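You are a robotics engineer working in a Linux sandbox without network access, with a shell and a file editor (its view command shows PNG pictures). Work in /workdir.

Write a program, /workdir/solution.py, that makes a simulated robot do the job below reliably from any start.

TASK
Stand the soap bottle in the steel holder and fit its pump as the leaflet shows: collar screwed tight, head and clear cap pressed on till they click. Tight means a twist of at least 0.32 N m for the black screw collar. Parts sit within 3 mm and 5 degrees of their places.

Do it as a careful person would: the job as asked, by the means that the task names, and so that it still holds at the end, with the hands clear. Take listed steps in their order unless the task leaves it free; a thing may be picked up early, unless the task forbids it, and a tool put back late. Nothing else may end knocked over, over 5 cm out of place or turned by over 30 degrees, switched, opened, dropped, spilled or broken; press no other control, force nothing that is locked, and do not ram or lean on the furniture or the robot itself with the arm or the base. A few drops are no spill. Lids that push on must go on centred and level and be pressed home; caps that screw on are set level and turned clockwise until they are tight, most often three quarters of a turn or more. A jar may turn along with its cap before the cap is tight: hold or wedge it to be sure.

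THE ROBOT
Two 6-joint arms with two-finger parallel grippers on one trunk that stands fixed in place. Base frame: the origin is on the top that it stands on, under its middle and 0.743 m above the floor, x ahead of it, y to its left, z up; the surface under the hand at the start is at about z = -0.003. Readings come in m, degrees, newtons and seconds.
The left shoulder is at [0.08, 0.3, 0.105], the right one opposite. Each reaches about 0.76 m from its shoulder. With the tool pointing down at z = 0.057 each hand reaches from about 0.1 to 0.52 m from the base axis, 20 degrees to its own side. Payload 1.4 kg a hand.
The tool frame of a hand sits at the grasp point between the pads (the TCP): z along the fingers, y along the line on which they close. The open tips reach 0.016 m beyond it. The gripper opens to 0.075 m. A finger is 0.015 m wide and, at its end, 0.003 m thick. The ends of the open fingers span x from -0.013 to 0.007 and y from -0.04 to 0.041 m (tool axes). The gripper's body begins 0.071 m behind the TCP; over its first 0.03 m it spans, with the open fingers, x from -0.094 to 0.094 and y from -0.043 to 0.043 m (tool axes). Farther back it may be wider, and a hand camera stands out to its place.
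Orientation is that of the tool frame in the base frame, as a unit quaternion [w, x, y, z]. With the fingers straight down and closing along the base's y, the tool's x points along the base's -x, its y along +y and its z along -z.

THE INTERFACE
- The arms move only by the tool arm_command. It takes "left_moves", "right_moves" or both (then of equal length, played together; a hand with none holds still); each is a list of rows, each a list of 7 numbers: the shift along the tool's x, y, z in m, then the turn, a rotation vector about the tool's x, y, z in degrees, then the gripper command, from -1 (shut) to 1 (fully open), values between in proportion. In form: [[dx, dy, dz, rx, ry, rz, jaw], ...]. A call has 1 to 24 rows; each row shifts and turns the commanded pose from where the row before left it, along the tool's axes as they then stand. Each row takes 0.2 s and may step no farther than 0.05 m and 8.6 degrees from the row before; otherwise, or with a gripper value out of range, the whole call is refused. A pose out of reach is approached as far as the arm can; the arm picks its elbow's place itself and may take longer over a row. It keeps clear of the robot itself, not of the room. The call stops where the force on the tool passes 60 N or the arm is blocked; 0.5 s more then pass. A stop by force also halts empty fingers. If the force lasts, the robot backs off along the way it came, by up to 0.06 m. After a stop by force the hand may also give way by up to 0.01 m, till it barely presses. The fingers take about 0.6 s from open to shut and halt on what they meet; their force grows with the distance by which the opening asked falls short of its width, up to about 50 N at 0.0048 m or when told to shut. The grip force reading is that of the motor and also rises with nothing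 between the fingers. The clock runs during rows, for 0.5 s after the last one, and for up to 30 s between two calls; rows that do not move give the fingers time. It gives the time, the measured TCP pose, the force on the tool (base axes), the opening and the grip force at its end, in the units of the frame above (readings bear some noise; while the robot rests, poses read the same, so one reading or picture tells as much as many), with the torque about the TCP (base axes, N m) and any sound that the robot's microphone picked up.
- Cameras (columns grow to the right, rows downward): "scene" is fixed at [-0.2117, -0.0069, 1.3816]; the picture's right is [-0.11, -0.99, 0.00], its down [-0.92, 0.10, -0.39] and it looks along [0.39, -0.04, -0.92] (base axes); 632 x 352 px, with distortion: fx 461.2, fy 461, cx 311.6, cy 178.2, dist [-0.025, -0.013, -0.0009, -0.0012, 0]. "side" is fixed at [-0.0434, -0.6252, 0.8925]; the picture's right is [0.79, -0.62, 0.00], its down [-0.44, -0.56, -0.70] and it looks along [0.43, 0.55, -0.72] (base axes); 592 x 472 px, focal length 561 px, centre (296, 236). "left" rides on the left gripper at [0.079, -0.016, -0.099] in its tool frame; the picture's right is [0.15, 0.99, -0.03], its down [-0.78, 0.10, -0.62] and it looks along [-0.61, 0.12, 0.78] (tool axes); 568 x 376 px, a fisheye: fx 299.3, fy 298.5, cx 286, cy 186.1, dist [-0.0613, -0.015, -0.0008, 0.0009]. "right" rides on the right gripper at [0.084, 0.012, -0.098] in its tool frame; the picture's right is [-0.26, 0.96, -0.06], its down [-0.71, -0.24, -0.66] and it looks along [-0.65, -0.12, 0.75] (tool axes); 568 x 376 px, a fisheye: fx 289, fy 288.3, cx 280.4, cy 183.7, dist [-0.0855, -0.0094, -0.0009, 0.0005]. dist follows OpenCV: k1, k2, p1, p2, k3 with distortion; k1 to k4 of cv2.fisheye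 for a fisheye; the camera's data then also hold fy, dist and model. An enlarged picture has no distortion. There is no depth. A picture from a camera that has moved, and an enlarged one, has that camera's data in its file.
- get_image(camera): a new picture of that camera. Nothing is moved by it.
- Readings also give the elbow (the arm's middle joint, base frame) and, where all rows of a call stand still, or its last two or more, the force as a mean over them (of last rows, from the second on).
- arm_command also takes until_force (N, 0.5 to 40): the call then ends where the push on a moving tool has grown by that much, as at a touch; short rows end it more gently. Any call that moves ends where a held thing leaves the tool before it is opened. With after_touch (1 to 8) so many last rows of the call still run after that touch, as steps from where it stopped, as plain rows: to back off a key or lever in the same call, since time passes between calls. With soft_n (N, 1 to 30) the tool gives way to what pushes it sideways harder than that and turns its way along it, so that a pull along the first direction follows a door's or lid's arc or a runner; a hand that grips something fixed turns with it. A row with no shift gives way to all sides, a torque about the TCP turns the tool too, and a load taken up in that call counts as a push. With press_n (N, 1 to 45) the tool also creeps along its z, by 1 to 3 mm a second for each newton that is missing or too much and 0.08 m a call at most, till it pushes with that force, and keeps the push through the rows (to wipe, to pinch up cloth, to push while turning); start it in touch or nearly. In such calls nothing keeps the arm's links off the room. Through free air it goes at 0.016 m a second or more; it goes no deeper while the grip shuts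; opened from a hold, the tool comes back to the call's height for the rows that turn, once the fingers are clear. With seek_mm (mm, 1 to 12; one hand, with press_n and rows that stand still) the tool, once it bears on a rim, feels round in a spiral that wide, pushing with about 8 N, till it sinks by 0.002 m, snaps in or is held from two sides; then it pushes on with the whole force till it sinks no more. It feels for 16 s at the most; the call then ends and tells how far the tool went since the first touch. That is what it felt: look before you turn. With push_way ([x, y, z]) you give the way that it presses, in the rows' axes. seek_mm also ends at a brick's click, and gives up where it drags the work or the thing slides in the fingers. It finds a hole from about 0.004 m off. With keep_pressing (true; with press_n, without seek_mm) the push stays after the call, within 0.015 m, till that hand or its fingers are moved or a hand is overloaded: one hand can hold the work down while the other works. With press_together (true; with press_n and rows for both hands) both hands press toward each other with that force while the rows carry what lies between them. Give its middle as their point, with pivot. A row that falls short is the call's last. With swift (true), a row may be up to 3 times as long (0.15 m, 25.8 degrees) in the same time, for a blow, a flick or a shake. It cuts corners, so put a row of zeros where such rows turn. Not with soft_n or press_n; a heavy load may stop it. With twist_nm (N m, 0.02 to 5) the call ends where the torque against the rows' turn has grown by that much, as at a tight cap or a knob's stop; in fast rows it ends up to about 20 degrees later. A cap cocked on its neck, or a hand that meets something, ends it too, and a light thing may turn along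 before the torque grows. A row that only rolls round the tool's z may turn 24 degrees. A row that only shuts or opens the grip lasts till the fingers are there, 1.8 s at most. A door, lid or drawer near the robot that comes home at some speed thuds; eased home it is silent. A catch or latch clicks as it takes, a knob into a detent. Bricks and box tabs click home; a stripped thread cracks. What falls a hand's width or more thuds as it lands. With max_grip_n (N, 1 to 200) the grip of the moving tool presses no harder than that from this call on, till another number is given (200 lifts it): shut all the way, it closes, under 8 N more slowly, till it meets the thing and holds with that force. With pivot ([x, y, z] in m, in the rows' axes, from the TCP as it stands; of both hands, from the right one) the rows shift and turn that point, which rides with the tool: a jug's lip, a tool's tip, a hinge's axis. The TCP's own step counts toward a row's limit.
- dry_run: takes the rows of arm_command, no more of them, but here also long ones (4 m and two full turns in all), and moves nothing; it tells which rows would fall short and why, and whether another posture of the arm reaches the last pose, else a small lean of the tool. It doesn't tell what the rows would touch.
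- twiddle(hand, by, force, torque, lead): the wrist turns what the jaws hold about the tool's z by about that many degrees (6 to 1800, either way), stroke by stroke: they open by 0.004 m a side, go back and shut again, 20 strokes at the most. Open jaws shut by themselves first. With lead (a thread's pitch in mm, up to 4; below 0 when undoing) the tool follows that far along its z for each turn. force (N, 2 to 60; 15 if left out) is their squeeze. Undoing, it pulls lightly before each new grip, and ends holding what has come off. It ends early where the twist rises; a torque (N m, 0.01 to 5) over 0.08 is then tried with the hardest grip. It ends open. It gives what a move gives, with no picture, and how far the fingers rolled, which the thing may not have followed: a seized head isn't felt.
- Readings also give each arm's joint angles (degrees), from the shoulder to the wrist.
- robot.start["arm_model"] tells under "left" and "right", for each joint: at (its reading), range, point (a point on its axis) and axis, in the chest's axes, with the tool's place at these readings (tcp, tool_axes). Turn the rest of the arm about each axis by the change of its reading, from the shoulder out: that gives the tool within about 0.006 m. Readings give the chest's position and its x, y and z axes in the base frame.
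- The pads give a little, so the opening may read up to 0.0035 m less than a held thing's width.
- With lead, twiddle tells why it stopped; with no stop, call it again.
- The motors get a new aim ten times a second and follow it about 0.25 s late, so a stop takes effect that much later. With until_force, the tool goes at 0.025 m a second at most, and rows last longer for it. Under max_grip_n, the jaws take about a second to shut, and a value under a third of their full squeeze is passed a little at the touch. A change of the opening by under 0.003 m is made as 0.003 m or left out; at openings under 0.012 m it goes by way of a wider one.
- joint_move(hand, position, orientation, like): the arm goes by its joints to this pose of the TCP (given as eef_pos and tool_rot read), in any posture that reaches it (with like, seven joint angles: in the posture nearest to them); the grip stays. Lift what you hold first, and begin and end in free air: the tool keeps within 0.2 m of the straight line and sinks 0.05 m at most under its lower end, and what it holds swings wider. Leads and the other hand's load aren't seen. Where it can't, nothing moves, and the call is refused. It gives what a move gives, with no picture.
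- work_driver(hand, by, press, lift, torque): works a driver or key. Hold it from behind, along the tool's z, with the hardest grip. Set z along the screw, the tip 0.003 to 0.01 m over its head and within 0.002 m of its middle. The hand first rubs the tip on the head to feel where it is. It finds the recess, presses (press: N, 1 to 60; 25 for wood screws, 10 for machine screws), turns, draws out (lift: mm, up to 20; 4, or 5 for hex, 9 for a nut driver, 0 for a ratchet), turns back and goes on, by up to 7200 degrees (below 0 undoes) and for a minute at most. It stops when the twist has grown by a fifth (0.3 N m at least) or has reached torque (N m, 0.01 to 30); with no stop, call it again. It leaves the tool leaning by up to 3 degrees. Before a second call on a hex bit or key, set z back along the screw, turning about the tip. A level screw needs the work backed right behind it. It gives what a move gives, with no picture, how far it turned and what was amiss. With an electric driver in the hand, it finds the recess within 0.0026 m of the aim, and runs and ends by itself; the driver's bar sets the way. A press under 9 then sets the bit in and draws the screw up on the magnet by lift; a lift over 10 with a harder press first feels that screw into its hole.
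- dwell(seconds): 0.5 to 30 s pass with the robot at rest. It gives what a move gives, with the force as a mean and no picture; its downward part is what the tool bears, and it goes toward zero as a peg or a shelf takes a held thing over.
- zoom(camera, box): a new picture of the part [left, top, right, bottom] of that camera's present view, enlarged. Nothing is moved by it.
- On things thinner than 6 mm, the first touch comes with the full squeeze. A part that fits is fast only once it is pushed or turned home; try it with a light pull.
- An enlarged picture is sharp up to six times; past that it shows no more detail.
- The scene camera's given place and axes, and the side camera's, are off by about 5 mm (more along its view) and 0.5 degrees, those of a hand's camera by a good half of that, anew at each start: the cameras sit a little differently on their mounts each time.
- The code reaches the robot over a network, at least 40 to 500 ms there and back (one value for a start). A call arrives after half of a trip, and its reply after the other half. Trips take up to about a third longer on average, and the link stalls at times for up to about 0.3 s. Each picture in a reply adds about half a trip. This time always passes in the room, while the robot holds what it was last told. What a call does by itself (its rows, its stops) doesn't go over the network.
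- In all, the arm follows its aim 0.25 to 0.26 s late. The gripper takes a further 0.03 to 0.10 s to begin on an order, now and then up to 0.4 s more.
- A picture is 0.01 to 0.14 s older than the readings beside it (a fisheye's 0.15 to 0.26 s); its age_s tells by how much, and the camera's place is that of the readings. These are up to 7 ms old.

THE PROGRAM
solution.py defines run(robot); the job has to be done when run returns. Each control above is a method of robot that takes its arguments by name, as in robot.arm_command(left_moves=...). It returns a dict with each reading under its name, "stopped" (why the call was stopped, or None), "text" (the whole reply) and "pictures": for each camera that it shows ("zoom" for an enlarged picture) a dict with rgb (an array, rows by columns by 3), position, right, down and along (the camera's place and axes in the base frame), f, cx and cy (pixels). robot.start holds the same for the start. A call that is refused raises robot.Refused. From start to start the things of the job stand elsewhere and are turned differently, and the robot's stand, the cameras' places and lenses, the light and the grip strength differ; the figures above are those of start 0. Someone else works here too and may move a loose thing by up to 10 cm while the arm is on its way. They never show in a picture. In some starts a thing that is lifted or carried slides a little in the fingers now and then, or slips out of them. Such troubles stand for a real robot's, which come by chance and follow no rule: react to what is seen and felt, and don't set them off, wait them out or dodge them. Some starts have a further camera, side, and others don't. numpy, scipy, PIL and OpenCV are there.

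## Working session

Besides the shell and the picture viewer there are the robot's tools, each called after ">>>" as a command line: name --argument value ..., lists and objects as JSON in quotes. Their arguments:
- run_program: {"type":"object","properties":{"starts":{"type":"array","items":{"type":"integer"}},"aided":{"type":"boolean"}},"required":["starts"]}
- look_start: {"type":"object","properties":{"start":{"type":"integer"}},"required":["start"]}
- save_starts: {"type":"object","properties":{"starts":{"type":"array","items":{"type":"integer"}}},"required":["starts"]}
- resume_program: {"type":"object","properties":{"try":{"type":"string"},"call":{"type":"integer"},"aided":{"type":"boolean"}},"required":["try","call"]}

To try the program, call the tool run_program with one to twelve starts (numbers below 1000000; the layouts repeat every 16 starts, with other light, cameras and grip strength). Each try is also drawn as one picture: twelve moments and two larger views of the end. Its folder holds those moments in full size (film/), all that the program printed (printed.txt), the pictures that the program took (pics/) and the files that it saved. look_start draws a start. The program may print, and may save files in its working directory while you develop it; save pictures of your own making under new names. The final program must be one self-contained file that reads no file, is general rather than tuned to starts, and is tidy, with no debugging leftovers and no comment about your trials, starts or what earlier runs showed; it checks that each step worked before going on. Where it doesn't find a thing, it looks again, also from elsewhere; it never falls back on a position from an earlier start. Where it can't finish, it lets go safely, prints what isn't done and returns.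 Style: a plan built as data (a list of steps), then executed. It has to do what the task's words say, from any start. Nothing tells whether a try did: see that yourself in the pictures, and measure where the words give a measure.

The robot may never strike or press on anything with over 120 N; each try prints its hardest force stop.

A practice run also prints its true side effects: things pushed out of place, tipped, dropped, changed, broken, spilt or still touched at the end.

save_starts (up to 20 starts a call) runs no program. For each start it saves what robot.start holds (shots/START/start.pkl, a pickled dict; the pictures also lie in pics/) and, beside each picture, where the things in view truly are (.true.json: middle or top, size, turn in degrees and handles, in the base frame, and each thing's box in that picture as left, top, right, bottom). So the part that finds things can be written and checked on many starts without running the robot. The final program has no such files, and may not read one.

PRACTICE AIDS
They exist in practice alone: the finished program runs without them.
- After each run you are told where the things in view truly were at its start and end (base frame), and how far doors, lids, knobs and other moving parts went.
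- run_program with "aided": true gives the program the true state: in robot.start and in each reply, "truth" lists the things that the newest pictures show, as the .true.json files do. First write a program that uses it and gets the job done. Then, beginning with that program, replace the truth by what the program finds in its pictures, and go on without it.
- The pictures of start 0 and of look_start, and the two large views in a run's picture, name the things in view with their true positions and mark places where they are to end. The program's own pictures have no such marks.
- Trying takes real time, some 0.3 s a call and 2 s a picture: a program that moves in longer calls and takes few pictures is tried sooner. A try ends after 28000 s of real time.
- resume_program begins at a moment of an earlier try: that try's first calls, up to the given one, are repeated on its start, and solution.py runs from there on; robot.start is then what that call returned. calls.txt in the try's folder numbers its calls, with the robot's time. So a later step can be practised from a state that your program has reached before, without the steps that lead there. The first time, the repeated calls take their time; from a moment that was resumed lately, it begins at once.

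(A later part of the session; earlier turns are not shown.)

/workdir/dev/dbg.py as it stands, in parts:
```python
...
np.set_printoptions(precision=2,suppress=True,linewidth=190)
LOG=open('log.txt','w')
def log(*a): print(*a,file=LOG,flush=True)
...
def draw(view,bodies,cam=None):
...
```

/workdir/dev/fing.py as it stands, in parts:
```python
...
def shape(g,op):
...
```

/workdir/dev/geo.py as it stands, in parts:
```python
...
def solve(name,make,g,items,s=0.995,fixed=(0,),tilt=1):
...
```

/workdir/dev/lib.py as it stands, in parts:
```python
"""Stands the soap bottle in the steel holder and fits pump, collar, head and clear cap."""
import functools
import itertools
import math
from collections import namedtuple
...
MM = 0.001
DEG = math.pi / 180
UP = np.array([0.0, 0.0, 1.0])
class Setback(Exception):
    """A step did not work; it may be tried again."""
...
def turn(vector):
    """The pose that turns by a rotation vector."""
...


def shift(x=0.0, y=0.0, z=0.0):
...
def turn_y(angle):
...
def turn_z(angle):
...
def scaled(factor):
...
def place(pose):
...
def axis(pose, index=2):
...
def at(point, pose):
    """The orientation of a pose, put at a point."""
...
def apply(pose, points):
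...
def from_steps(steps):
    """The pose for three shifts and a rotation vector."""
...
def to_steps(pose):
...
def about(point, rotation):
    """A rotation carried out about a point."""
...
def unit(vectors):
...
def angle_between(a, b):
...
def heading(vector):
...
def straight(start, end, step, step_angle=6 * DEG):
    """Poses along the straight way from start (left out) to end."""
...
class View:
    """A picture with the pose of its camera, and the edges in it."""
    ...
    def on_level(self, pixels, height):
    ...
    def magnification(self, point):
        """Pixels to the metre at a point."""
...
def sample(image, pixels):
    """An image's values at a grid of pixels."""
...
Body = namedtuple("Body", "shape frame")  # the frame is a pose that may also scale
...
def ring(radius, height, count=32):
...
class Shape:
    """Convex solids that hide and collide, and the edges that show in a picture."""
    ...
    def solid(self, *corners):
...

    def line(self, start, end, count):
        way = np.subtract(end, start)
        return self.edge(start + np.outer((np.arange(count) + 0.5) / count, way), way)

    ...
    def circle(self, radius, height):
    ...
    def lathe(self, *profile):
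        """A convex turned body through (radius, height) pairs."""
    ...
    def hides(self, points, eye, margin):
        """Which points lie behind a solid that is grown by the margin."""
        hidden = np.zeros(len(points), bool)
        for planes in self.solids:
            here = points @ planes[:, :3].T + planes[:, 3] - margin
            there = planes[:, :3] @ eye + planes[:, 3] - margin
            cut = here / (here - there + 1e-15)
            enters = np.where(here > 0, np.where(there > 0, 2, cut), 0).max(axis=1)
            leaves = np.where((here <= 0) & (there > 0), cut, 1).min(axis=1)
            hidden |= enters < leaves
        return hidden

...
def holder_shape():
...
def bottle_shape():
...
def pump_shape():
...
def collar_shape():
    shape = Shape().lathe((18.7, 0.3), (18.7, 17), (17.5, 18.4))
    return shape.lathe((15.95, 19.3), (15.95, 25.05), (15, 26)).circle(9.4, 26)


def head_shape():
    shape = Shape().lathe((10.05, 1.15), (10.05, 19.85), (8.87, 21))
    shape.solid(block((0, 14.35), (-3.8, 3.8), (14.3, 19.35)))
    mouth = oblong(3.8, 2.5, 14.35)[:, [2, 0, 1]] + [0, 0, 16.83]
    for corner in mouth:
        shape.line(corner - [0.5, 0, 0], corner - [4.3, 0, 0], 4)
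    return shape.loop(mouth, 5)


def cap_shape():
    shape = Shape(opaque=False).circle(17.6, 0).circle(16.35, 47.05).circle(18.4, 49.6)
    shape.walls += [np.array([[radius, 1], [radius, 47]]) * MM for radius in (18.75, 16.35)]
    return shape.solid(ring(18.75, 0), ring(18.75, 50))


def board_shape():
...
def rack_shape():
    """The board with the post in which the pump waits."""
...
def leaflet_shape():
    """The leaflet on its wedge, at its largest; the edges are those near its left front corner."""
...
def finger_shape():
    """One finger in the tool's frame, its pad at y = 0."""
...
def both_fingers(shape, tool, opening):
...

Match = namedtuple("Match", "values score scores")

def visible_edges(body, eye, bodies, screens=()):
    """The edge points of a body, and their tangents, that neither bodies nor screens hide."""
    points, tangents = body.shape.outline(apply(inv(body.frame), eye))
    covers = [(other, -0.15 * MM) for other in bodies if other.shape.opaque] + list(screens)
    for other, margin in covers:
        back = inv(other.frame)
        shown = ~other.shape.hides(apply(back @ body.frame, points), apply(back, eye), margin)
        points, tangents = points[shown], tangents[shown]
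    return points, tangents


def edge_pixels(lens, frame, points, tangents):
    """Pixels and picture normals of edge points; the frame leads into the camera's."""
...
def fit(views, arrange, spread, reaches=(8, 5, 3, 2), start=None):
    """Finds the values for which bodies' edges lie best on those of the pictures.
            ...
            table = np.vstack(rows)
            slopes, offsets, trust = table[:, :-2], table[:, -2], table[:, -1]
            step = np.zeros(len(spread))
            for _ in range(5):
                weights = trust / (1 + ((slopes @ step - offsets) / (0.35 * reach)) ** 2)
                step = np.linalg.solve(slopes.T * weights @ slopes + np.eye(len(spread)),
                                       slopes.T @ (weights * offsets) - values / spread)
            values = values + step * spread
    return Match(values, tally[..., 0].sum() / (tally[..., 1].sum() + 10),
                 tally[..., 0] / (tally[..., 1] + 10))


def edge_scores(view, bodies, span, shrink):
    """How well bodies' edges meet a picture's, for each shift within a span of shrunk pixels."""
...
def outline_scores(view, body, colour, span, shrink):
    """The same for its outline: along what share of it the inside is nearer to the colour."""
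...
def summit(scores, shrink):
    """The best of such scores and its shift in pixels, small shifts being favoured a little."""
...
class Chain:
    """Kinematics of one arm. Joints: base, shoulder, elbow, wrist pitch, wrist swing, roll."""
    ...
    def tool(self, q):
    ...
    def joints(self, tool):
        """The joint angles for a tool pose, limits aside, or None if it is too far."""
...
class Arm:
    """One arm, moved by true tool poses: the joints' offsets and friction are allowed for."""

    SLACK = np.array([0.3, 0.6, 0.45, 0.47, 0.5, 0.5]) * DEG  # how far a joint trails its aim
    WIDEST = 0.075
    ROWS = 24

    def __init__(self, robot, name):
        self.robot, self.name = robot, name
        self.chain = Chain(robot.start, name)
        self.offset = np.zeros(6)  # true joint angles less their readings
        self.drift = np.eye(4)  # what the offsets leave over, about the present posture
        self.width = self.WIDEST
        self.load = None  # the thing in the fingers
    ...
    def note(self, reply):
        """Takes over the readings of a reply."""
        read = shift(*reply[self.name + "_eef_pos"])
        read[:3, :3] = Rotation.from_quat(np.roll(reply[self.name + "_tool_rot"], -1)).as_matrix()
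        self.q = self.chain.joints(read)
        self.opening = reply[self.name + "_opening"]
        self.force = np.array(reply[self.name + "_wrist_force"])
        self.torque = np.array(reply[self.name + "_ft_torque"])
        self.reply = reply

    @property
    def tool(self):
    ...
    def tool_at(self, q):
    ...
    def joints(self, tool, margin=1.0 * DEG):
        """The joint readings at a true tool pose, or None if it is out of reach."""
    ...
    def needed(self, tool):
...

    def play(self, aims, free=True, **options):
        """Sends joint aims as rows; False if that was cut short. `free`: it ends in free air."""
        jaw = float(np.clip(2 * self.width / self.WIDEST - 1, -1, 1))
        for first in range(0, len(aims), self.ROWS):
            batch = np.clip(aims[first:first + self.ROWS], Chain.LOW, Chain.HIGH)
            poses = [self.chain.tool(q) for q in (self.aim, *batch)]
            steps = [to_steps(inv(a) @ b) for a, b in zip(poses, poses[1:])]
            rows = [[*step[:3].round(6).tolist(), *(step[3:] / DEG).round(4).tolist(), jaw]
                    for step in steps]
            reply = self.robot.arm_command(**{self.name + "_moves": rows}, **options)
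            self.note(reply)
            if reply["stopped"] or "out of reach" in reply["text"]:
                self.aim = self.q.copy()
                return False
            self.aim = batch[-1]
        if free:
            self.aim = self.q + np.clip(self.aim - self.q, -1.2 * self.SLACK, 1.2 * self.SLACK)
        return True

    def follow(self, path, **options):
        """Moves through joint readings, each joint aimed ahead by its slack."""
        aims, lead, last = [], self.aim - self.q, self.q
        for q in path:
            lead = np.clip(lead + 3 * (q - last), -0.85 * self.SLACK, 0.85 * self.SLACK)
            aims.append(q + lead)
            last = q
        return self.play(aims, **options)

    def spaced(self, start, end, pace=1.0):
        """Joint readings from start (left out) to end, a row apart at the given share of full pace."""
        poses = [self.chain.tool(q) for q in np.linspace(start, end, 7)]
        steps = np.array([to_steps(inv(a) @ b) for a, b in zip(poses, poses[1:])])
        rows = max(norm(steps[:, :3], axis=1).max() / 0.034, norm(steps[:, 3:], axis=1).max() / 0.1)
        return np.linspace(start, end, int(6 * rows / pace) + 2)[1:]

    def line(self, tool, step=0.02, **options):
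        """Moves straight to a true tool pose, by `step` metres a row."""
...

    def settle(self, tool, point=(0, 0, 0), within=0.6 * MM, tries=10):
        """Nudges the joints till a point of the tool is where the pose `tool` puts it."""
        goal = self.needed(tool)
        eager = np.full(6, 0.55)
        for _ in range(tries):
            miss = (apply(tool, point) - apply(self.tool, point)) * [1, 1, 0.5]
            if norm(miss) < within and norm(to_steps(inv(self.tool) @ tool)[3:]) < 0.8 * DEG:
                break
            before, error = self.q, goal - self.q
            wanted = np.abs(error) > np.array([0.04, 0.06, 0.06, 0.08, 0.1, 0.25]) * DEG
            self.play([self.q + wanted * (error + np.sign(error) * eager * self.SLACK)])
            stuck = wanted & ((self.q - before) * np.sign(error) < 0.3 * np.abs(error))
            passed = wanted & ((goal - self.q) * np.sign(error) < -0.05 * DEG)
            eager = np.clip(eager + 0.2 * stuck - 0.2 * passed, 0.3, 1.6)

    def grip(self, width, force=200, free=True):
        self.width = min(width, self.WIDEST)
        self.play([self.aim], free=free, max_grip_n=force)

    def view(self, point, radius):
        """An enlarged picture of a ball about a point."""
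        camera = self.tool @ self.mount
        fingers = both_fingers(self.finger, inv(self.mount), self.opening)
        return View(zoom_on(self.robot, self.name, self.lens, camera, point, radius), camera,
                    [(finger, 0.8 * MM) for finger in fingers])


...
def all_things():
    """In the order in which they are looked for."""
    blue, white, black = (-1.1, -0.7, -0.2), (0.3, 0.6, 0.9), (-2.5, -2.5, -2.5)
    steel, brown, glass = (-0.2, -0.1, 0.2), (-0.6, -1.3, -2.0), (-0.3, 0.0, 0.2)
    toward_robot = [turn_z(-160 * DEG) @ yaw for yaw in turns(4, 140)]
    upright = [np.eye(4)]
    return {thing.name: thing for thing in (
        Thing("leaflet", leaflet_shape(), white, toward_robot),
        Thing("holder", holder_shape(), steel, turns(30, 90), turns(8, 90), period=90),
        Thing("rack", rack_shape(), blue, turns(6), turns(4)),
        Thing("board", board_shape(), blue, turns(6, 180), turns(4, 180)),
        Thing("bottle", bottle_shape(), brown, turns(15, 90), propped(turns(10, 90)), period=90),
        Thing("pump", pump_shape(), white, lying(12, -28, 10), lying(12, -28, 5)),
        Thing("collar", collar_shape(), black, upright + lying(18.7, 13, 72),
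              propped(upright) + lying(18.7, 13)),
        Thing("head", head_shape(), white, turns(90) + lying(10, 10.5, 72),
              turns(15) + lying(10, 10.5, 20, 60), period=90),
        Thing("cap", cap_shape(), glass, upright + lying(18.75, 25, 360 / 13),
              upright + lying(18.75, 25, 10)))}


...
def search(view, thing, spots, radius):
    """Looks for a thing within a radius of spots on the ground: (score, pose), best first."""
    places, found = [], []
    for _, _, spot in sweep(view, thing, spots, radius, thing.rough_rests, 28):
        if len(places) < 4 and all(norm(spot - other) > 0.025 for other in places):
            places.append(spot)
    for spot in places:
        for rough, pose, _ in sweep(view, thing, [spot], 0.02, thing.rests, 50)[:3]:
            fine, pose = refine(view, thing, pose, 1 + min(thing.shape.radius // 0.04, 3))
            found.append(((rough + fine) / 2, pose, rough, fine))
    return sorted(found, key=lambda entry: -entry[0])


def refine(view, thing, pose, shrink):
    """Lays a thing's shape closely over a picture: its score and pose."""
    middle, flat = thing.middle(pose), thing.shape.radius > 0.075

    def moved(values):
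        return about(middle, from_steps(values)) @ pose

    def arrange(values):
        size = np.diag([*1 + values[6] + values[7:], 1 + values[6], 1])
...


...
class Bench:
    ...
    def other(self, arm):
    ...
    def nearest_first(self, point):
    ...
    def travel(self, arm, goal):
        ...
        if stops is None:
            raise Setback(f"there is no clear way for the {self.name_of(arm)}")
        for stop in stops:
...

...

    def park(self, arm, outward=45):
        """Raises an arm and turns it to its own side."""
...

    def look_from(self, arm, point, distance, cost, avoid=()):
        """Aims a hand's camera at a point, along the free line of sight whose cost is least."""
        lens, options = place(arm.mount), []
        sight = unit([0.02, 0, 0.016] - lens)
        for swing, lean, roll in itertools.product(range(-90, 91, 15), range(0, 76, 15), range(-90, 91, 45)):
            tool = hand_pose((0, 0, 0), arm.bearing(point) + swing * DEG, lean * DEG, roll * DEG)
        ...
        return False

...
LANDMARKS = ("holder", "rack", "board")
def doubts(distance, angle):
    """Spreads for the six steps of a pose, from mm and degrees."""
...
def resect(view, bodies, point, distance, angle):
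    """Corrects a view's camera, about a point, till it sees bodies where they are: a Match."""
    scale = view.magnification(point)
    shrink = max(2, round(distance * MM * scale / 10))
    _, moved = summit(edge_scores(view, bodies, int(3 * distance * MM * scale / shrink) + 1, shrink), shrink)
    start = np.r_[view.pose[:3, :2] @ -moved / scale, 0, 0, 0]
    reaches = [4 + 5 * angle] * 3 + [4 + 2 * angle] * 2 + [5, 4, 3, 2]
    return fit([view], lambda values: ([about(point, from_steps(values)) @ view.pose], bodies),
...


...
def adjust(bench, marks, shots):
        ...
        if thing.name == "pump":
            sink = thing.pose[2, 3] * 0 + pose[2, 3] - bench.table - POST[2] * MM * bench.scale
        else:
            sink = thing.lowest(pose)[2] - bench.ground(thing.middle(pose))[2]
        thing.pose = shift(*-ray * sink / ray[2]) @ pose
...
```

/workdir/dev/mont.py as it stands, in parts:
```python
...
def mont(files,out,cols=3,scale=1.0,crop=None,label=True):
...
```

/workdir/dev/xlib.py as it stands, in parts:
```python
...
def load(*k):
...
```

```bash
cd /workdir; python3 - <<'EOF'
import re
def sub(f,a,b,n=1):
    s=open(f).read(); assert a in s,(f,a); open(f,'w').write(s.replace(a,b) if n==0 else s.replace(a,b,n))
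sub('src/00_head.py','import functools\n','import functools\nimport heapq\n')
# shapes
sub('src/40_shape.py','''        """Which points lie behind a solid that is grown by the margin."""''','''        """Which points lie behind a solid that is grown by the margin; clear ones show their inside."""''')
sub('src/40_shape.py','''            hidden |= enters < leaves
        return hidden''','''            hidden |= (enters < leaves) & (self.opaque or here.max(axis=1) > -0.3 * MM)
        return hidden''')
sub('src/40_shape.py','''    shape = Shape().lathe((18.7, 0.3), (18.7, 17), (17.5, 18.4))
''','''    shape = Shape().lathe((18.7, 0.3), (18.7, 17), (17.5, 18.4)).circle(16, 0.3)
''')
sub('src/40_shape.py','''    shape = Shape().lathe((10.05, 1.15), (10.05, 19.85), (8.87, 21))
''','''    shape = Shape().lathe((8.87, 0), (10.05, 1.15), (10.05, 19.85), (8.87, 21)).circle(5, 0)
''')
sub('src/40_shape.py','''    shape = Shape(opaque=False).circle(17.6, 0).circle(16.35, 47.05).circle(18.4, 49.6)
    shape.walls += [np.array([[radius, 1], [radius, 47]]) * MM for radius in (18.75, 16.35)]
    return shape.solid(ring(18.75, 0), ring(18.75, 50))''','''    shape = Shape(opaque=False).lathe((18.75, 0.2), (18.75, 49.7)).circle(16.35, 47.1)
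    shape.walls.append(np.array([[16.35, 1], [16.35, 47]]) * MM)
    return shape''')
sub('src/50_fit.py','for other in bodies if other.shape.opaque]','for other in bodies]')
sub('src/50_fit.py','Match = namedtuple("Match", "values score scores")','''# score: the share of edge points that are borne out; scores: the same by view and body;
# support: the number of such points beyond what chance would give
Match = namedtuple("Match", "values score scores support")''')
sub('src/50_fit.py','''    return Match(values, tally[..., 0].sum() / (tally[..., 1].sum() + 10),
                 tally[..., 0] / (tally[..., 1] + 10))''','''    met, count = tally[..., 0], tally[..., 1]
    return Match(values, met.sum() / (count.sum() + 10), met / (count + 10), np.sum(met - 0.3 * count))''')
# arm
s=open('src/55_arm.py').read()
a=s.index('    def play(');b=s.index('    def spaced(')
s=s[:a]+'''    def play(self, aims, free=True, **options):
        """Sends joint aims as rows. `free`: they end with nothing pushing on the hand."""
        jaw = float(np.clip(2 * self.width / self.WIDEST - 1, -1, 1))
        for first in range(0, len(aims), self.ROWS):
            batch = np.clip(aims[first:first + self.ROWS], Chain.LOW, Chain.HIGH)
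            poses = [self.chain.tool(q) for q in (self.aim, *batch)]
            steps = [to_steps(inv(a) @ b) for a, b in zip(poses, poses[1:])]
            rows = [[*step[:3].round(6).tolist(), *(step[3:] / DEG).round(4).tolist(), jaw]
                    for step in steps]
            reply = self.robot.arm_command(**{self.name + "_moves": rows}, **options)
            self.note(reply)
            if reply["stopped"] or "out of reach" in reply["text"]:
                self.aim = self.q.copy()
                raise Setback(f"the {self.name} arm stopped: {reply['stopped'] or 'out of reach'}")
            self.aim = batch[-1]
        if free:
            self.aim = self.q + np.clip(self.aim - self.q, -1.2 * self.SLACK, 1.2 * self.SLACK)

    def follow(self, path, free=True):
        """Moves through joint readings, each joint aimed ahead by its slack."""
        aims, lead, last = [], self.aim - self.q, self.q
        for q in path:
            lead = np.clip(lead + 3 * (q - last), -0.85 * self.SLACK, 0.85 * self.SLACK)
            aims.append(q + lead)
            last = q
        self.play(aims, free)

'''+s[b:]
a=s.index('    def line(');b=s.index('    def settle(')
s=s[:a]+'''    def line(self, tool, step=6 * MM, free=True):
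        """Moves straight to a true tool pose, by a step a row."""
        self.follow([self.needed(pose) for pose in straight(self.tool, tool, step, 4 * DEG)], free)

    def rise(self, height):
        """Goes straight up; the hand leans outward only as far as it must to get there."""
        goal = shift(z=height) @ self.tool
        sideways = np.cross(unit((place(goal) - self.chain.base) * [1, 1, 0]), UP)
        leant = (about(place(goal), turn(sideways * lean * DEG)) @ goal for lean in range(0, 40, 2))
        self.line(next((tool for tool in leant if self.joints(tool) is not None), goal))

'''+s[b:]
a=s.index('    def grip(');b=s.index('    def view(')
s=s[:a]+'''    def push(self, point, force):
        """Bears down on a point, more and more, up to about a force or till something clicks."""
        start, local = self.q, apply(inv(self.tool), point)
        levers = [(point - apply(self.tool_at(start + nudge), local))[2] / 1e-5 for nudge in 1e-5 * np.eye(6)]
        for asked in np.linspace(0, 1.3 * force, int(force / 4) + 2)[1:]:
            self.play([start + (asked - less) * np.divide(levers, self.STIFFNESS) for less in (2.5, 0, 0)],
                      free=False)
            if self.clicked or self.force[2] > force + 4:
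                break
        return self.clicked

    def relax(self):
        """Takes the force out of the joints where they stand."""
        for _ in range(2):
            self.play(self.spaced(self.aim, self.q, 0.5), free=False)

    def grip(self, width, force=200):
        self.width = min(width, self.WIDEST)
        if abs(self.width - self.opening) > MM:
            self.play([self.aim], max_grip_n=force)

'''+s[b:]
s=s.replace('''    WIDEST = 0.075
''','''    STIFFNESS = np.array([80, 80, 80, 10, 10, 10])  # N m for each radian that it trails
    WIDEST = 0.075
''').replace('''        self.reply = reply
''','''        self.clicked = "snap" in (reply.get("heard") or "")
''')
open('src/55_arm.py','w').write(s)
s=open('src/70_bench.py').read()
a=s.index('            raise Setback(f"there is no clear way');b=s.index('    def park(')
s=s[:a]+'''            raise Setback(f"there is no clear way for the {arm.name} arm")
        for stop in stops:
            arm.follow(arm.spaced(arm.q, stop, 0.5 if arm.load else 1.0))

'''+s[b:]
s=s.replace('''        for swing, lean, roll in itertools.product(range(-90, 91, 15), range(0, 76, 15), range(-90, 91, 45)):''','''        for swing, lean, roll in itertools.product(range(-120, 121, 15), range(0, 76, 15), range(-90, 91, 45)):''')
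s=s.replace('''        lens, options = place(arm.mount), []
''','''        lens, options = place(arm.mount), []
        arm.grip(arm.WIDEST)
''')
open('src/70_bench.py','w').write(s)
EOF
cat > src/60_things.py <<'EOF'
# ---------------------------------------------------------------- the things of the job

# How a part is taken: at which heights on its axis, how wide it is there, from which sides while it
# stands, how far the fingers close beyond that width, with what force at most, and how far it is lifted.
Grip = namedtuple("Grip", "heights width sides squeeze force lift")
# How it goes on its base: the heights of its origin at which it is lined up, at which it comes to rest
# and at which it is home; the turns that it may have, the push before it is let go, the hand's most lean.
Seat = namedtuple("Seat", "base stops rest home period push lean")

ALL_ROUND = range(0, 360, 10)
GRIPS = {
    "bottle": Grip((60, 72), 44.2, range(0, 360, 90), 30, 35, 45),
    "pump": Grip((15,), 17.3, ALL_ROUND, 17, 35, 112),
    "collar": Grip((12.5,), 37.4, ALL_ROUND, 30, 200, 55),
    "head": Grip((12.5,), 20.1, (-20, -10, 0, 10, 20, 160, 170, 180, 190, 200), 20, 200, 40),
    "cap": Grip((34,), 37.5, ALL_ROUND, 2.8, 200, 55),
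}
SEATS = {
    "bottle": Seat("holder", (52, 36), 10.5, 10.5, 90, 4, 80),
    "pump": Seat("bottle", (218, 143), 106, 106, 10, 4, 80),
    "collar": Seat("pump", (55, 6), -5, -13, 10, 3, 45),
    "head": Seat("pump", (60, 43.5), 38.5, 28, 90, 18, 36),
    "cap": Seat("collar", (78, 65, 30), 20, 18.2, 10, 4, 80),
}


def rests(tilts, step, spins=(0,), period=360):
    """Orientations: spun about the own axis, then tilted, then turned about the vertical by steps."""
    return [turn_z(yaw * DEG) @ turn_y(tilt * DEG) @ turn_z(spin * DEG)
            for tilt in tilts for yaw in np.arange(0, period, step) for spin in spins]


class Thing:
    """A thing on the table: its shape, its colour, the ways it can rest, and where it is."""

    def __init__(self, name, shape, colour, rough_rests, fine_rests, rare_rests=()):
        """The colour is told from the table's, in logarithms. Rare rests show only from nearby."""
        self.name, self.shape, self.colour = name, shape, colour
        self.rough_rests, self.fine_rests, self.rare_rests = rough_rests, fine_rests, list(rare_rests)
        self.grip, self.seat = GRIPS.get(name), SEATS.get(name)
        self.pose, self.size = None, np.eye(4)
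        self.clicked = False

    def body(self, pose=None):
        return Body(self.shape, (self.pose if pose is None else pose) @ self.size)

    def on_axis(self, height, pose=None):
        return apply(self.body(pose).frame, [0, 0, height * MM])

    def middle(self, pose=None):
        return self.on_axis(self.shape.middle[2] / MM, pose)

    def heights(self, pose=None):
        """Those of its lowest and highest point."""
        heights = apply(self.body(pose).frame, np.vstack(self.shape.corners))[:, 2]
        return heights.min(), heights.max()

    @property
    def top(self):
        return self.on_axis(np.vstack(self.shape.corners)[:, 2].max() / MM)

    @property
    def tilt(self):
        return angle_between(axis(self.pose), UP)


def all_things():
    """In the order in which they are looked for."""
    blue, white, black = (-1.1, -0.7, -0.2), (0.3, 0.6, 0.9), (-2.5, -2.5, -2.5)
    steel, brown, glass = (-0.2, -0.1, 0.2), (-0.6, -1.3, -2.0), (-0.3, 0.0, 0.2)
    toward_robot = [turn_z(yaw * DEG) for yaw in range(-160, -20, 4)]
    upright, overturned = rests([0], 360), rests([180], 360)
    return {thing.name: thing for thing in (
        Thing("leaflet", leaflet_shape(), white, toward_robot, toward_robot),
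        Thing("holder", holder_shape(), steel, rests([0], 30, period=90), rests([0], 7.5, period=90)),
        Thing("rack", rack_shape(), blue, rests([0], 6), rests([0], 4)),
        Thing("board", board_shape(), blue, rests([0], 6, period=180), rests([0], 4, period=180)),
        Thing("bottle", bottle_shape(), brown, rests([0], 15, period=90),
              rests([0], 10, period=90) + rests([13], 45, range(0, 90, 15))),
        Thing("pump", pump_shape(), white, rests([83], 10), rests([83], 5), upright),
        Thing("collar", collar_shape(), black, upright + rests([90], 72),
              upright + rests([13], 45) + rests([90], 15), overturned),
        Thing("head", head_shape(), white, rests([0], 90) + rests([90], 72, [90]),
              rests([0], 15) + rests([90], 20, (60, 120, 180, 240, 300)) + rests([72], 20),
              rests([180], 15)),
        Thing("cap", cap_shape(), glass, upright + rests([90], 15, period=180),
              upright + rests([90], 7.5, period=180), rests([80], 15)))}


def sweep(view, thing, poses, radius, detail):
    """Slides a thing from each pose over a picture, staying level: a (score, pose) for each."""
    scale = view.magnification(np.mean([thing.middle(pose) for pose in poses], axis=0))
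    shrink = max(1, round(np.ptp(thing.shape.points, axis=0).max() * scale / detail))
    span, found = int(radius * scale / shrink) + 1, []
    for pose in poses:
        body = thing.body(pose)
        score, moved = summit(0.4 * outline_scores(view, body, thing.colour, span, shrink)
                              + edge_scores(view, [body], span, shrink), shrink)
        middle = apply(body.frame, thing.shape.points.mean(axis=0))
        found.append((score, shift(*view.on_level(view.pixels(middle) + moved, middle[2]) - middle) @ pose))
    return found


def best_first(found):
    return sorted(found, key=lambda entry: -entry[0])


def search(view, thing, spots, radius):
    """Looks for a thing within a radius of spots on the ground: (score, pose), best first."""
    def laid(spots, rests):
        rests = [shift(z=-thing.heights(rest)[0]) @ at(-thing.middle(rest) * [1, 1, 0], rest) for rest in rests]
        return [shift(*spot) @ rest for spot in spots for rest in rests]
    places, found = [], []
    for _, pose in best_first(sweep(view, thing, laid(spots, thing.rough_rests), radius, 28)):
        spot = np.r_[thing.middle(pose)[:2], spots[0][2]]
        if len(places) < 4 and all(norm(spot - other) > 0.025 for other in places):
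            places.append(spot)
    for spot in places:
        for rough, pose in best_first(sweep(view, thing, laid([spot], thing.fine_rests), 0.02, 50))[:3]:
            fine, pose = refine(view, thing, pose, 1 + min(thing.shape.radius // 0.04, 3))
            found.append(((rough + fine) / 2, pose, rough, fine))
    return best_first(found)


def refine(view, thing, pose, shrink):
    """Lays a thing's shape closely over a picture: its score and pose."""
    middle, flat = thing.middle(pose), thing.shape.radius > 0.075

    def moved(values):
        return about(middle, from_steps(values)) @ pose

    def arrange(values):
        size = np.diag([*1 + values[6] + values[7:], 1 + values[6], 1])
        return [view.pose], [thing.body(moved(values) @ size)]
    tilt, stretch = (0.3 * DEG, 0.015) if flat else (4 * DEG, 1e-4)
    match = fit([view], arrange, [4 * MM, 4 * MM, 3 * MM, tilt, tilt, 6 * DEG, 0.02, stretch, stretch],
                (2 + 2 * shrink, 2 + 2 * shrink, 2 + shrink, 2 + shrink, 3, 2, 2))
    return match.score, moved(match.values)
EOF
sed -i 's/sink = thing.lowest(pose)\[2\] - /sink = thing.heights(pose)[0] - /; s/sink = thing.pose\[2, 3\] \* 0 + pose/sink = pose/' src/80_calib.py
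cat > src/82_inspect.py <<'EOF'
# ---------------------------------------------------------------- close looks

def lay(views, part, pose, spread, others=()):
    """Fits a part, and other things that stay about put, to several views at once.

    Gives the Match and the poses of the cameras, of the part and of the others.
    """
    middle = part.middle(pose)
    starts = ([(middle, view.pose, doubts(1.0 if len(views) > 1 else 0.05, 0.2)) for view in views]
              + [(middle, pose, spread)]
              + [(other.middle(), other.pose, [*doubts(0.4, 0.01)[:5], 2 * DEG]) for other in others])

    def poses(values):
        return [about(point, from_steps(steps)) @ start
                for (point, start, _), steps in zip(starts, values.reshape(-1, 6))]

    def arrange(values):
        found = poses(values)
        return found[:len(views)], list(map(Thing.body, (part, *others), found[len(views):]))
    match = fit(views, arrange, np.ravel([start[2] for start in starts]), (14, 12, 10, 8, 6, 5, 4, 3, 2))
    return match, poses(match.values)


def crossing(views, points):
    """The point nearest to each view's line of sight through its point."""
    across = [np.eye(3) - 0.999 * np.outer(ray, ray)
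              for ray in unit(np.array(points) - [place(view.pose) for view in views])]
    return np.linalg.solve(sum(across), sum(map(np.dot, across, points)))


def lid_sign(view, cap, pose):
    """How clearly a view shows the inner rim of the cap's closed end where a pose puts it."""
    frame = cap.body(pose).frame
    eye, signs = apply(inv(frame), place(view.pose)), [0.0]
    for height in np.arange(46, 48.1, 0.5):
        rim = ring(16.35, height, 96) * MM
        rim = rim[rim[:, :2] @ unit(eye[:2]) * np.sign(rim[0, 2] - eye[2]) > 3 * MM]
        pixels, normals = edge_pixels(view.lens, inv(view.pose) @ frame, rim, np.cross(UP, rim))
        outside, inside = sample(view.smooth, [pixels + 2 * normals, pixels - 2 * normals])
        signs.append(norm(np.median(outside - inside, axis=0)))
    return max(signs)


def recognise(views, part, point):
    """How a part rests near a point: the Match, its pose, and whether that is beyond doubt."""
    poses = [at(point - part.middle(rest), rest) for rest in part.fine_rests + part.rare_rests]
    guesses = []
    for results in zip(*(sweep(view, part, poses, 0.022, 60) for view in views)):
        scores, slid = zip(*results)
        middles = list(map(part.middle, slid))
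        guesses.append((sum(scores), shift(*crossing(views, middles) - middles[0]) @ slid[0]))
    found = []
    for _, pose in best_first(guesses):
        if len(found) < 8 and sum(axis(pose) @ axis(other) > 0.9 for _, other in found) < 3:
            match, poses = lay(views, part, pose, doubts(3, 8))
            found.append((match, poses[-1]))
    match, pose = max(found, key=lambda entry: entry[0].support)
    if not part.shape.opaque:
        ways = pose, about(part.middle(pose), turn(math.pi * axis(pose, 0))) @ pose
        (more, pose), (less, _) = best_first((sum(lid_sign(view, part, way) for view in views), way) for way in ways)
        return match, pose, more > 1.8 * less + 0.015
    rivals = [rival.support for rival, other in found if axis(pose) @ axis(other) < 0.9]
    return match, pose, match.support > 1.3 * max(rivals, default=0)


def close_view(bench, part, point, earlier):
    """A hand's view of a point from another side than earlier views, set right by the landmarks."""
    def cost(sight):
        apart = [angle_between(sight, point - place(view.pose)) for view in earlier]
        return abs(angle_between(sight, -UP) - 45 * DEG) - min([55 * DEG, *apart])
    marks = [bench.things[name] for name in LANDMARKS]
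    for arm in bench.nearest_first(point):
        bench.park(bench.other(arm))
        if bench.look_from(arm, point, 0.19 + part.shape.radius, cost):
            match = resect(bench.view(arm, point, 0.12, marks), list(map(Thing.body, marks)), point, 3, 0.4)
            view = bench.view(arm, point, part.shape.radius + 0.022, [part])
            if match.score > 0.35:
                view.pose = about(point, from_steps(match.values)) @ view.pose
            return view
    return None


def inspect(bench, part):
    """Looks at a part from nearby till it is clear how it rests; False if it isn't there."""
    views, point = [], part.middle()
    while len(views) < 4:
        views.append(close_view(bench, part, point, views))
        if views[-1] is None:
            return False
        if len(views) > 1:
            match, pose, sure = recognise(views[-3:], part, point)
            if match.scores[-1].max() > 0.33 and match.score > 0.4:
                part.pose, point = pose, part.middle(pose)
                if sure:
                    return True
            elif match.scores.max() < 0.4 or len(views) > 2:
                return False
    return False


def measure(bench, arms, part, tilt, stack=()):
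    """Measures a part that is in or under the first of the hands, with the stack if it is over it."""
    arm, subjects = arms[0], [part, *stack]
    if arm.load is part:
        part.pose = arm.tool @ arm.hold
    point = (part.middle() + stack[-1].top) / 2 if stack else part.middle()
    radius = norm(part.middle() - point) + min(part.shape.radius, 0.05) + 0.016
    views = [bench.view(viewer, point, radius, subjects) for viewer in arms]
    for viewer, view in zip(arms, views):
        if stack:
            known = stack if viewer is arm else subjects
            match = resect(view, list(map(Thing.body, known)), point, 3, 0.4)
            view.pose = about(point, from_steps(match.values)) @ view.pose
        if viewer is arm:
            pose = view.pose @ inv(arm.mount) @ arm.hold if arm.load is part else part.pose
            part.pose = shift(*slide(view, [part.body(pose)], part.middle(), 0.012)) @ pose
    match, poses = lay(views, part, part.pose, [*doubts(3, tilt)[:5], 4 * DEG], stack)
    seen = match.scores.max(axis=0)
    if seen[0] < 0.3 or stack and seen[1:].max() < 0.35:
        raise Setback(f"the {part.name if seen[0] < 0.3 else stack[-1].name} isn't seen where it should be")
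    for viewer, camera in zip(arms, poses if stack else ()):
        viewer.drift = camera @ inv(viewer.tool @ viewer.mount) @ viewer.drift
    for thing, pose in zip(subjects, poses[len(arms):]):
        thing.pose = pose
    if arm.load is part:
        arm.hold = inv(arm.tool) @ part.pose
EOF
python3 - <<'EOF'
def sub(f,a,b,n=1):
    s=open(f).read(); assert a in s,(f,a); open(f,'w').write(s.replace(a,b,n))
sub('/workdir/src/80_calib.py','''    scale = view.magnification(point)
    shrink = max(2, round(distance * MM * scale / 10))
    _, moved = summit(edge_scores(view, bodies, int(3 * distance * MM * scale / shrink) + 1, shrink), shrink)
    start = np.r_[view.pose[:3, :2] @ -moved / scale, 0, 0, 0]
''','''    start = np.r_[-slide(view, bodies, point, 3 * distance * MM), 0, 0, 0]
''')
open('/workdir/src/50_fit.py','a').write('''

def slide(view, bodies, point, reach):
    """The shift across the line of sight, within a reach, that best lays bodies near a point on a picture."""
    scale = view.magnification(point)
    shrink = max(2, round(reach * scale / 30))
    _, moved = summit(edge_scores(view, bodies, int(reach * scale / shrink) + 1, shrink), shrink)
    return view.pose[:3, :2] @ moved / scale
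''')
EOF
cat > dev/ed.py <<'EOF'
def sub(f,a,b,n=1):
    import glob
    f=f if '/' in f else glob.glob(f'/workdir/src/{f}*')[0]
    s=open(f).read(); assert a in s,(f,a); open(f,'w').write(s.replace(a,b,n))
def cut(f,a,b,new):
    import glob
    f=f if '/' in f else glob.glob(f'/workdir/src/{f}*')[0]
    s=open(f).read(); i=s.index(a); j=s.index(b,i) if b else len(s); open(f,'w').write(s[:i]+new+s[j:])
EOF
./build.sh; cat > /tmp/r.py <<'EOF'
import sys,time; sys.path.insert(0,'dev')
from tr import *
import lib
np.set_printoptions(precision=2,suppress=True,linewidth=190)
F=finger_shape();L=[];lay0=lib.lay
def lay1(*a):
    r=lay0(*a);L.append(r);return r
lib.lay=lay1
for f in sorted(glob.glob('runs/02[78]*/data.pkl'))[int(sys.argv[1])::2]:
    D=pickle.load(open(f,'rb'));th=all_things();o=[]
    for n,t in th.items(): t.pose,t.size=D['poses'][n]
    for n in ('bottle','collar','head','cap'):
        S=[s for s in D['shots'] if s['name']==n]
        if not S: continue
        t=th[n];t.size=scaled(D['scale']);t0=time.time()
        V=[View(s['pic'],s['T'],[(b,.8*MM) for b in both_fingers(F,inv(s['mount']),s['opening'])]) for s in S]
        L.clear();c=np.array(S[-1]['truth']['centre']);m,P,sure=recognise(V,t,c)
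        riv=max([x[0].support for x in L if abs(axis(x[1][-1])@axis(P))<.9 or (n!='cap' and axis(x[1][-1])@axis(P)<0)],default=0)
        o.append('%s %.2f %d/%d %s t%d/%d e%d %.0fs'%(n[:3],m.score,m.support,riv,'' if sure else 'UNSURE',angle_between(axis(P),UP)/DEG,S[-1]['truth']['tilt'],norm(t.middle(P)-c)*1000,time.time()-t0)+(' MOVED' if norm(c-S[0]['truth']['centre'])>.004 else ''))
    print(f[14:16],*o,sep=' | ',flush=True)
EOF
export OMP_NUM_THREADS=1; python3 /tmp/r.py 0 > /tmp/o0 2>&1 & python3 /tmp/r.py 1 > /tmp/o1 2>&1; wait; sort /tmp/o0 /tmp/o1
```

```text
16 | bot 0.66 133/0  t0/0 e4 0s | col 0.67 116/77  t0/0 e3 0s | hea 0.69 147/120 UNSURE t0/0 e3 1s | cap 0.57 102/-25  t89/90 e2 0s
17 | bot 0.64 123/0  t0/0 e10 0s | col 0.68 119/37  t1/0 e9 0s | hea 0.66 140/116 UNSURE t0/0 e9 1s | cap 0.48 67/0  t89/90 e9 0s
18 | bot 0.62 119/0  t0/0 e3 0s | col 0.71 126/26  t13/14 e3 0s | hea 0.82 184/153 UNSURE t0/0 e6 1s | cap 0.58 104/-36  t89/90 e2 0s
19 | bot 0.68 135/0  t0/0 e8 0s | col 0.68 116/25  t1/0 e7 0s | hea 0.71 151/61  t90/90 e7 1s | cap 0.60 111/-44  t91/90 e9 0s
20 | bot 0.64 121/0  t0/0 e9 0s | col 0.59 90/48  t2/0 e2 0s | hea 0.75 165/139 UNSURE t0/0 e6 1s | cap 0.47 62/8  t90/90 e8 0s
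21 | bot 0.64 125/0  t0/0 e12 0s | col 0.69 121/41  t1/0 e14 0s | hea 0.70 146/118 UNSURE t0/0 e13 1s | cap 0.52 81/-43  t90/90 e14 0s
22 | bot 0.66 110/0  t0/0 e8 0s | col 0.65 109/25  t1/0 e3 0s | hea 0.76 170/141 UNSURE t0/0 e4 1s | cap 0.52 84/-34  t89/90 e6 0s
23 | bot 0.65 131/0  t0/0 e2 0s | col 0.71 125/54  t0/0 e2 0s | hea 0.75 167/131 UNSURE t0/0 e4 1s | cap 0.50 75/-14  t90/90 e1 0s
24 | bot 0.65 130/0  t0/0 e10 0s | col 0.63 103/49  t0/0 e7 0s | cap 0.24 -17/-37 UNSURE t92/90 e8 0s
25 | bot 0.63 91/0  t0/0 e4 0s | hea 0.57 98/70  t0/0 e5 1s | cap 0.44 53/-35  t85/90 e2 0s
29 | bot 0.59 109/0  t0/0 e3 0s | col 0.70 123/52  t0/0 e4 0s | hea 0.78 171/144 UNSURE t0/0 e5 1s | cap 0.54 91/-18  t90/90 e5 0s
30 | bot 0.60 110/0  t11/12 e5 0s | col 0.58 88/23  t3/0 e16 0s | hea 0.75 169/136 UNSURE t0/0 e17 1s | cap 0.43 51/-57  t87/90 e15 0s
31 | bot 0.64 125/0  t0/0 e7 0s | col 0.66 113/44  t0/0 e4 0s | hea 0.75 174/139 UNSURE t0/0 e6 1s | cap 0.22 -21/-28 UNSURE t78/90 e29 0s
46 | bot 0.60 107/0  t9/10 e6 0s | col 0.52 68/19  t4/0 e16 0s | hea 0.75 162/133 UNSURE t0/0 e18 1s | cap 0.46 62/-29  t90/90 e17 0s
```

```bash
cd /workdir; cat > /tmp/r2.py <<'EOF'
import sys,time; sys.path.insert(0,'dev')
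from tr import *
from mont import mont
exec(open('dev/dbg.py').read().replace("open('log.txt','w')","None"))
F=finger_shape();ims=[]
for k in sys.argv[1:]:
    D=pickle.load(open(glob.glob(f'runs/02[78]_start{k}/data.pkl')[0],'rb'));t=all_things()['cap'];t.size=scaled(D['scale'])
    S=[s for s in D['shots'] if s['name']=='cap'];V=[View(s['pic'],s['T'],[(b,.8*MM) for b in both_fingers(F,inv(s['mount']),s['opening'])]) for s in S]
    c=np.array(S[-1]['truth']['centre']);m,P,sure=recognise(V,t,c);print(k,m.scores.ravel(),S[-1]['truth']['yaw'],heading(axis(P))/DEG)
    poses=[at(c-t.middle(r),r) for r in t.fine_rests]
    for v in V:
        r=sweep(v,t,poses,.022,60);print(np.array([x[0] for x in r]));ims.append(draw(v,[t.body(P)]))
mont(ims,'v/a.png',4,.6)
EOF
python3 /tmp/r2.py 24 31 30 17
```

```text
24 [0.29 0.18] 63.0 61.32628356960283
[0.19 0.11 0.13 0.15 0.11 0.11 0.11 0.14 0.23 0.37 0.33 0.28 0.27 0.19 0.24 0.23 0.15 0.14 0.16 0.13 0.17 0.18 0.16 0.13 0.12]
[0.24 0.25 0.22 0.13 0.1  0.09 0.09 0.11 0.15 0.24 0.23 0.13 0.13 0.13 0.15 0.14 0.13 0.15 0.16 0.14 0.17 0.16 0.18 0.21 0.23]
31 [0.2  0.23] 117.0 120.6925263187878
[0.19 0.11 0.15 0.16 0.19 0.17 0.15 0.14 0.17 0.16 0.13 0.12 0.12 0.16 0.15 0.15 0.2  0.19 0.13 0.12 0.13 0.12 0.1  0.1  0.1 ]
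[0.2  0.11 0.15 0.15 0.21 0.21 0.19 0.19 0.16 0.15 0.13 0.14 0.14 0.2  0.19 0.22 0.24 0.19 0.2  0.17 0.18 0.16 0.15 0.13 0.09]
30 [0.41 0.43] 133.0 -51.21176166701965
[0.24 0.2  0.18 0.19 0.23 0.27 0.27 0.28 0.24 0.2  0.17 0.14 0.15 0.16 0.19 0.21 0.28 0.37 0.49 0.52 0.42 0.3  0.27 0.21 0.23]
[0.2  0.23 0.21 0.22 0.2  0.2  0.23 0.26 0.26 0.23 0.21 0.2  0.21 0.21 0.22 0.25 0.31 0.41 0.54 0.49 0.35 0.28 0.2  0.23 0.21]
17 [0.47 0.45] 170.0 -10.472465731876762
[0.2  0.34 0.25 0.18 0.14 0.12 0.11 0.11 0.13 0.13 0.19 0.23 0.23 0.21 0.22 0.21 0.24 0.2  0.2  0.19 0.2  0.24 0.29 0.37 0.47]
[0.29 0.47 0.38 0.37 0.33 0.3  0.26 0.27 0.28 0.26 0.23 0.24 0.25 0.21 0.19 0.17 0.19 0.18 0.21 0.23 0.28 0.36 0.46 0.58 0.58]
```

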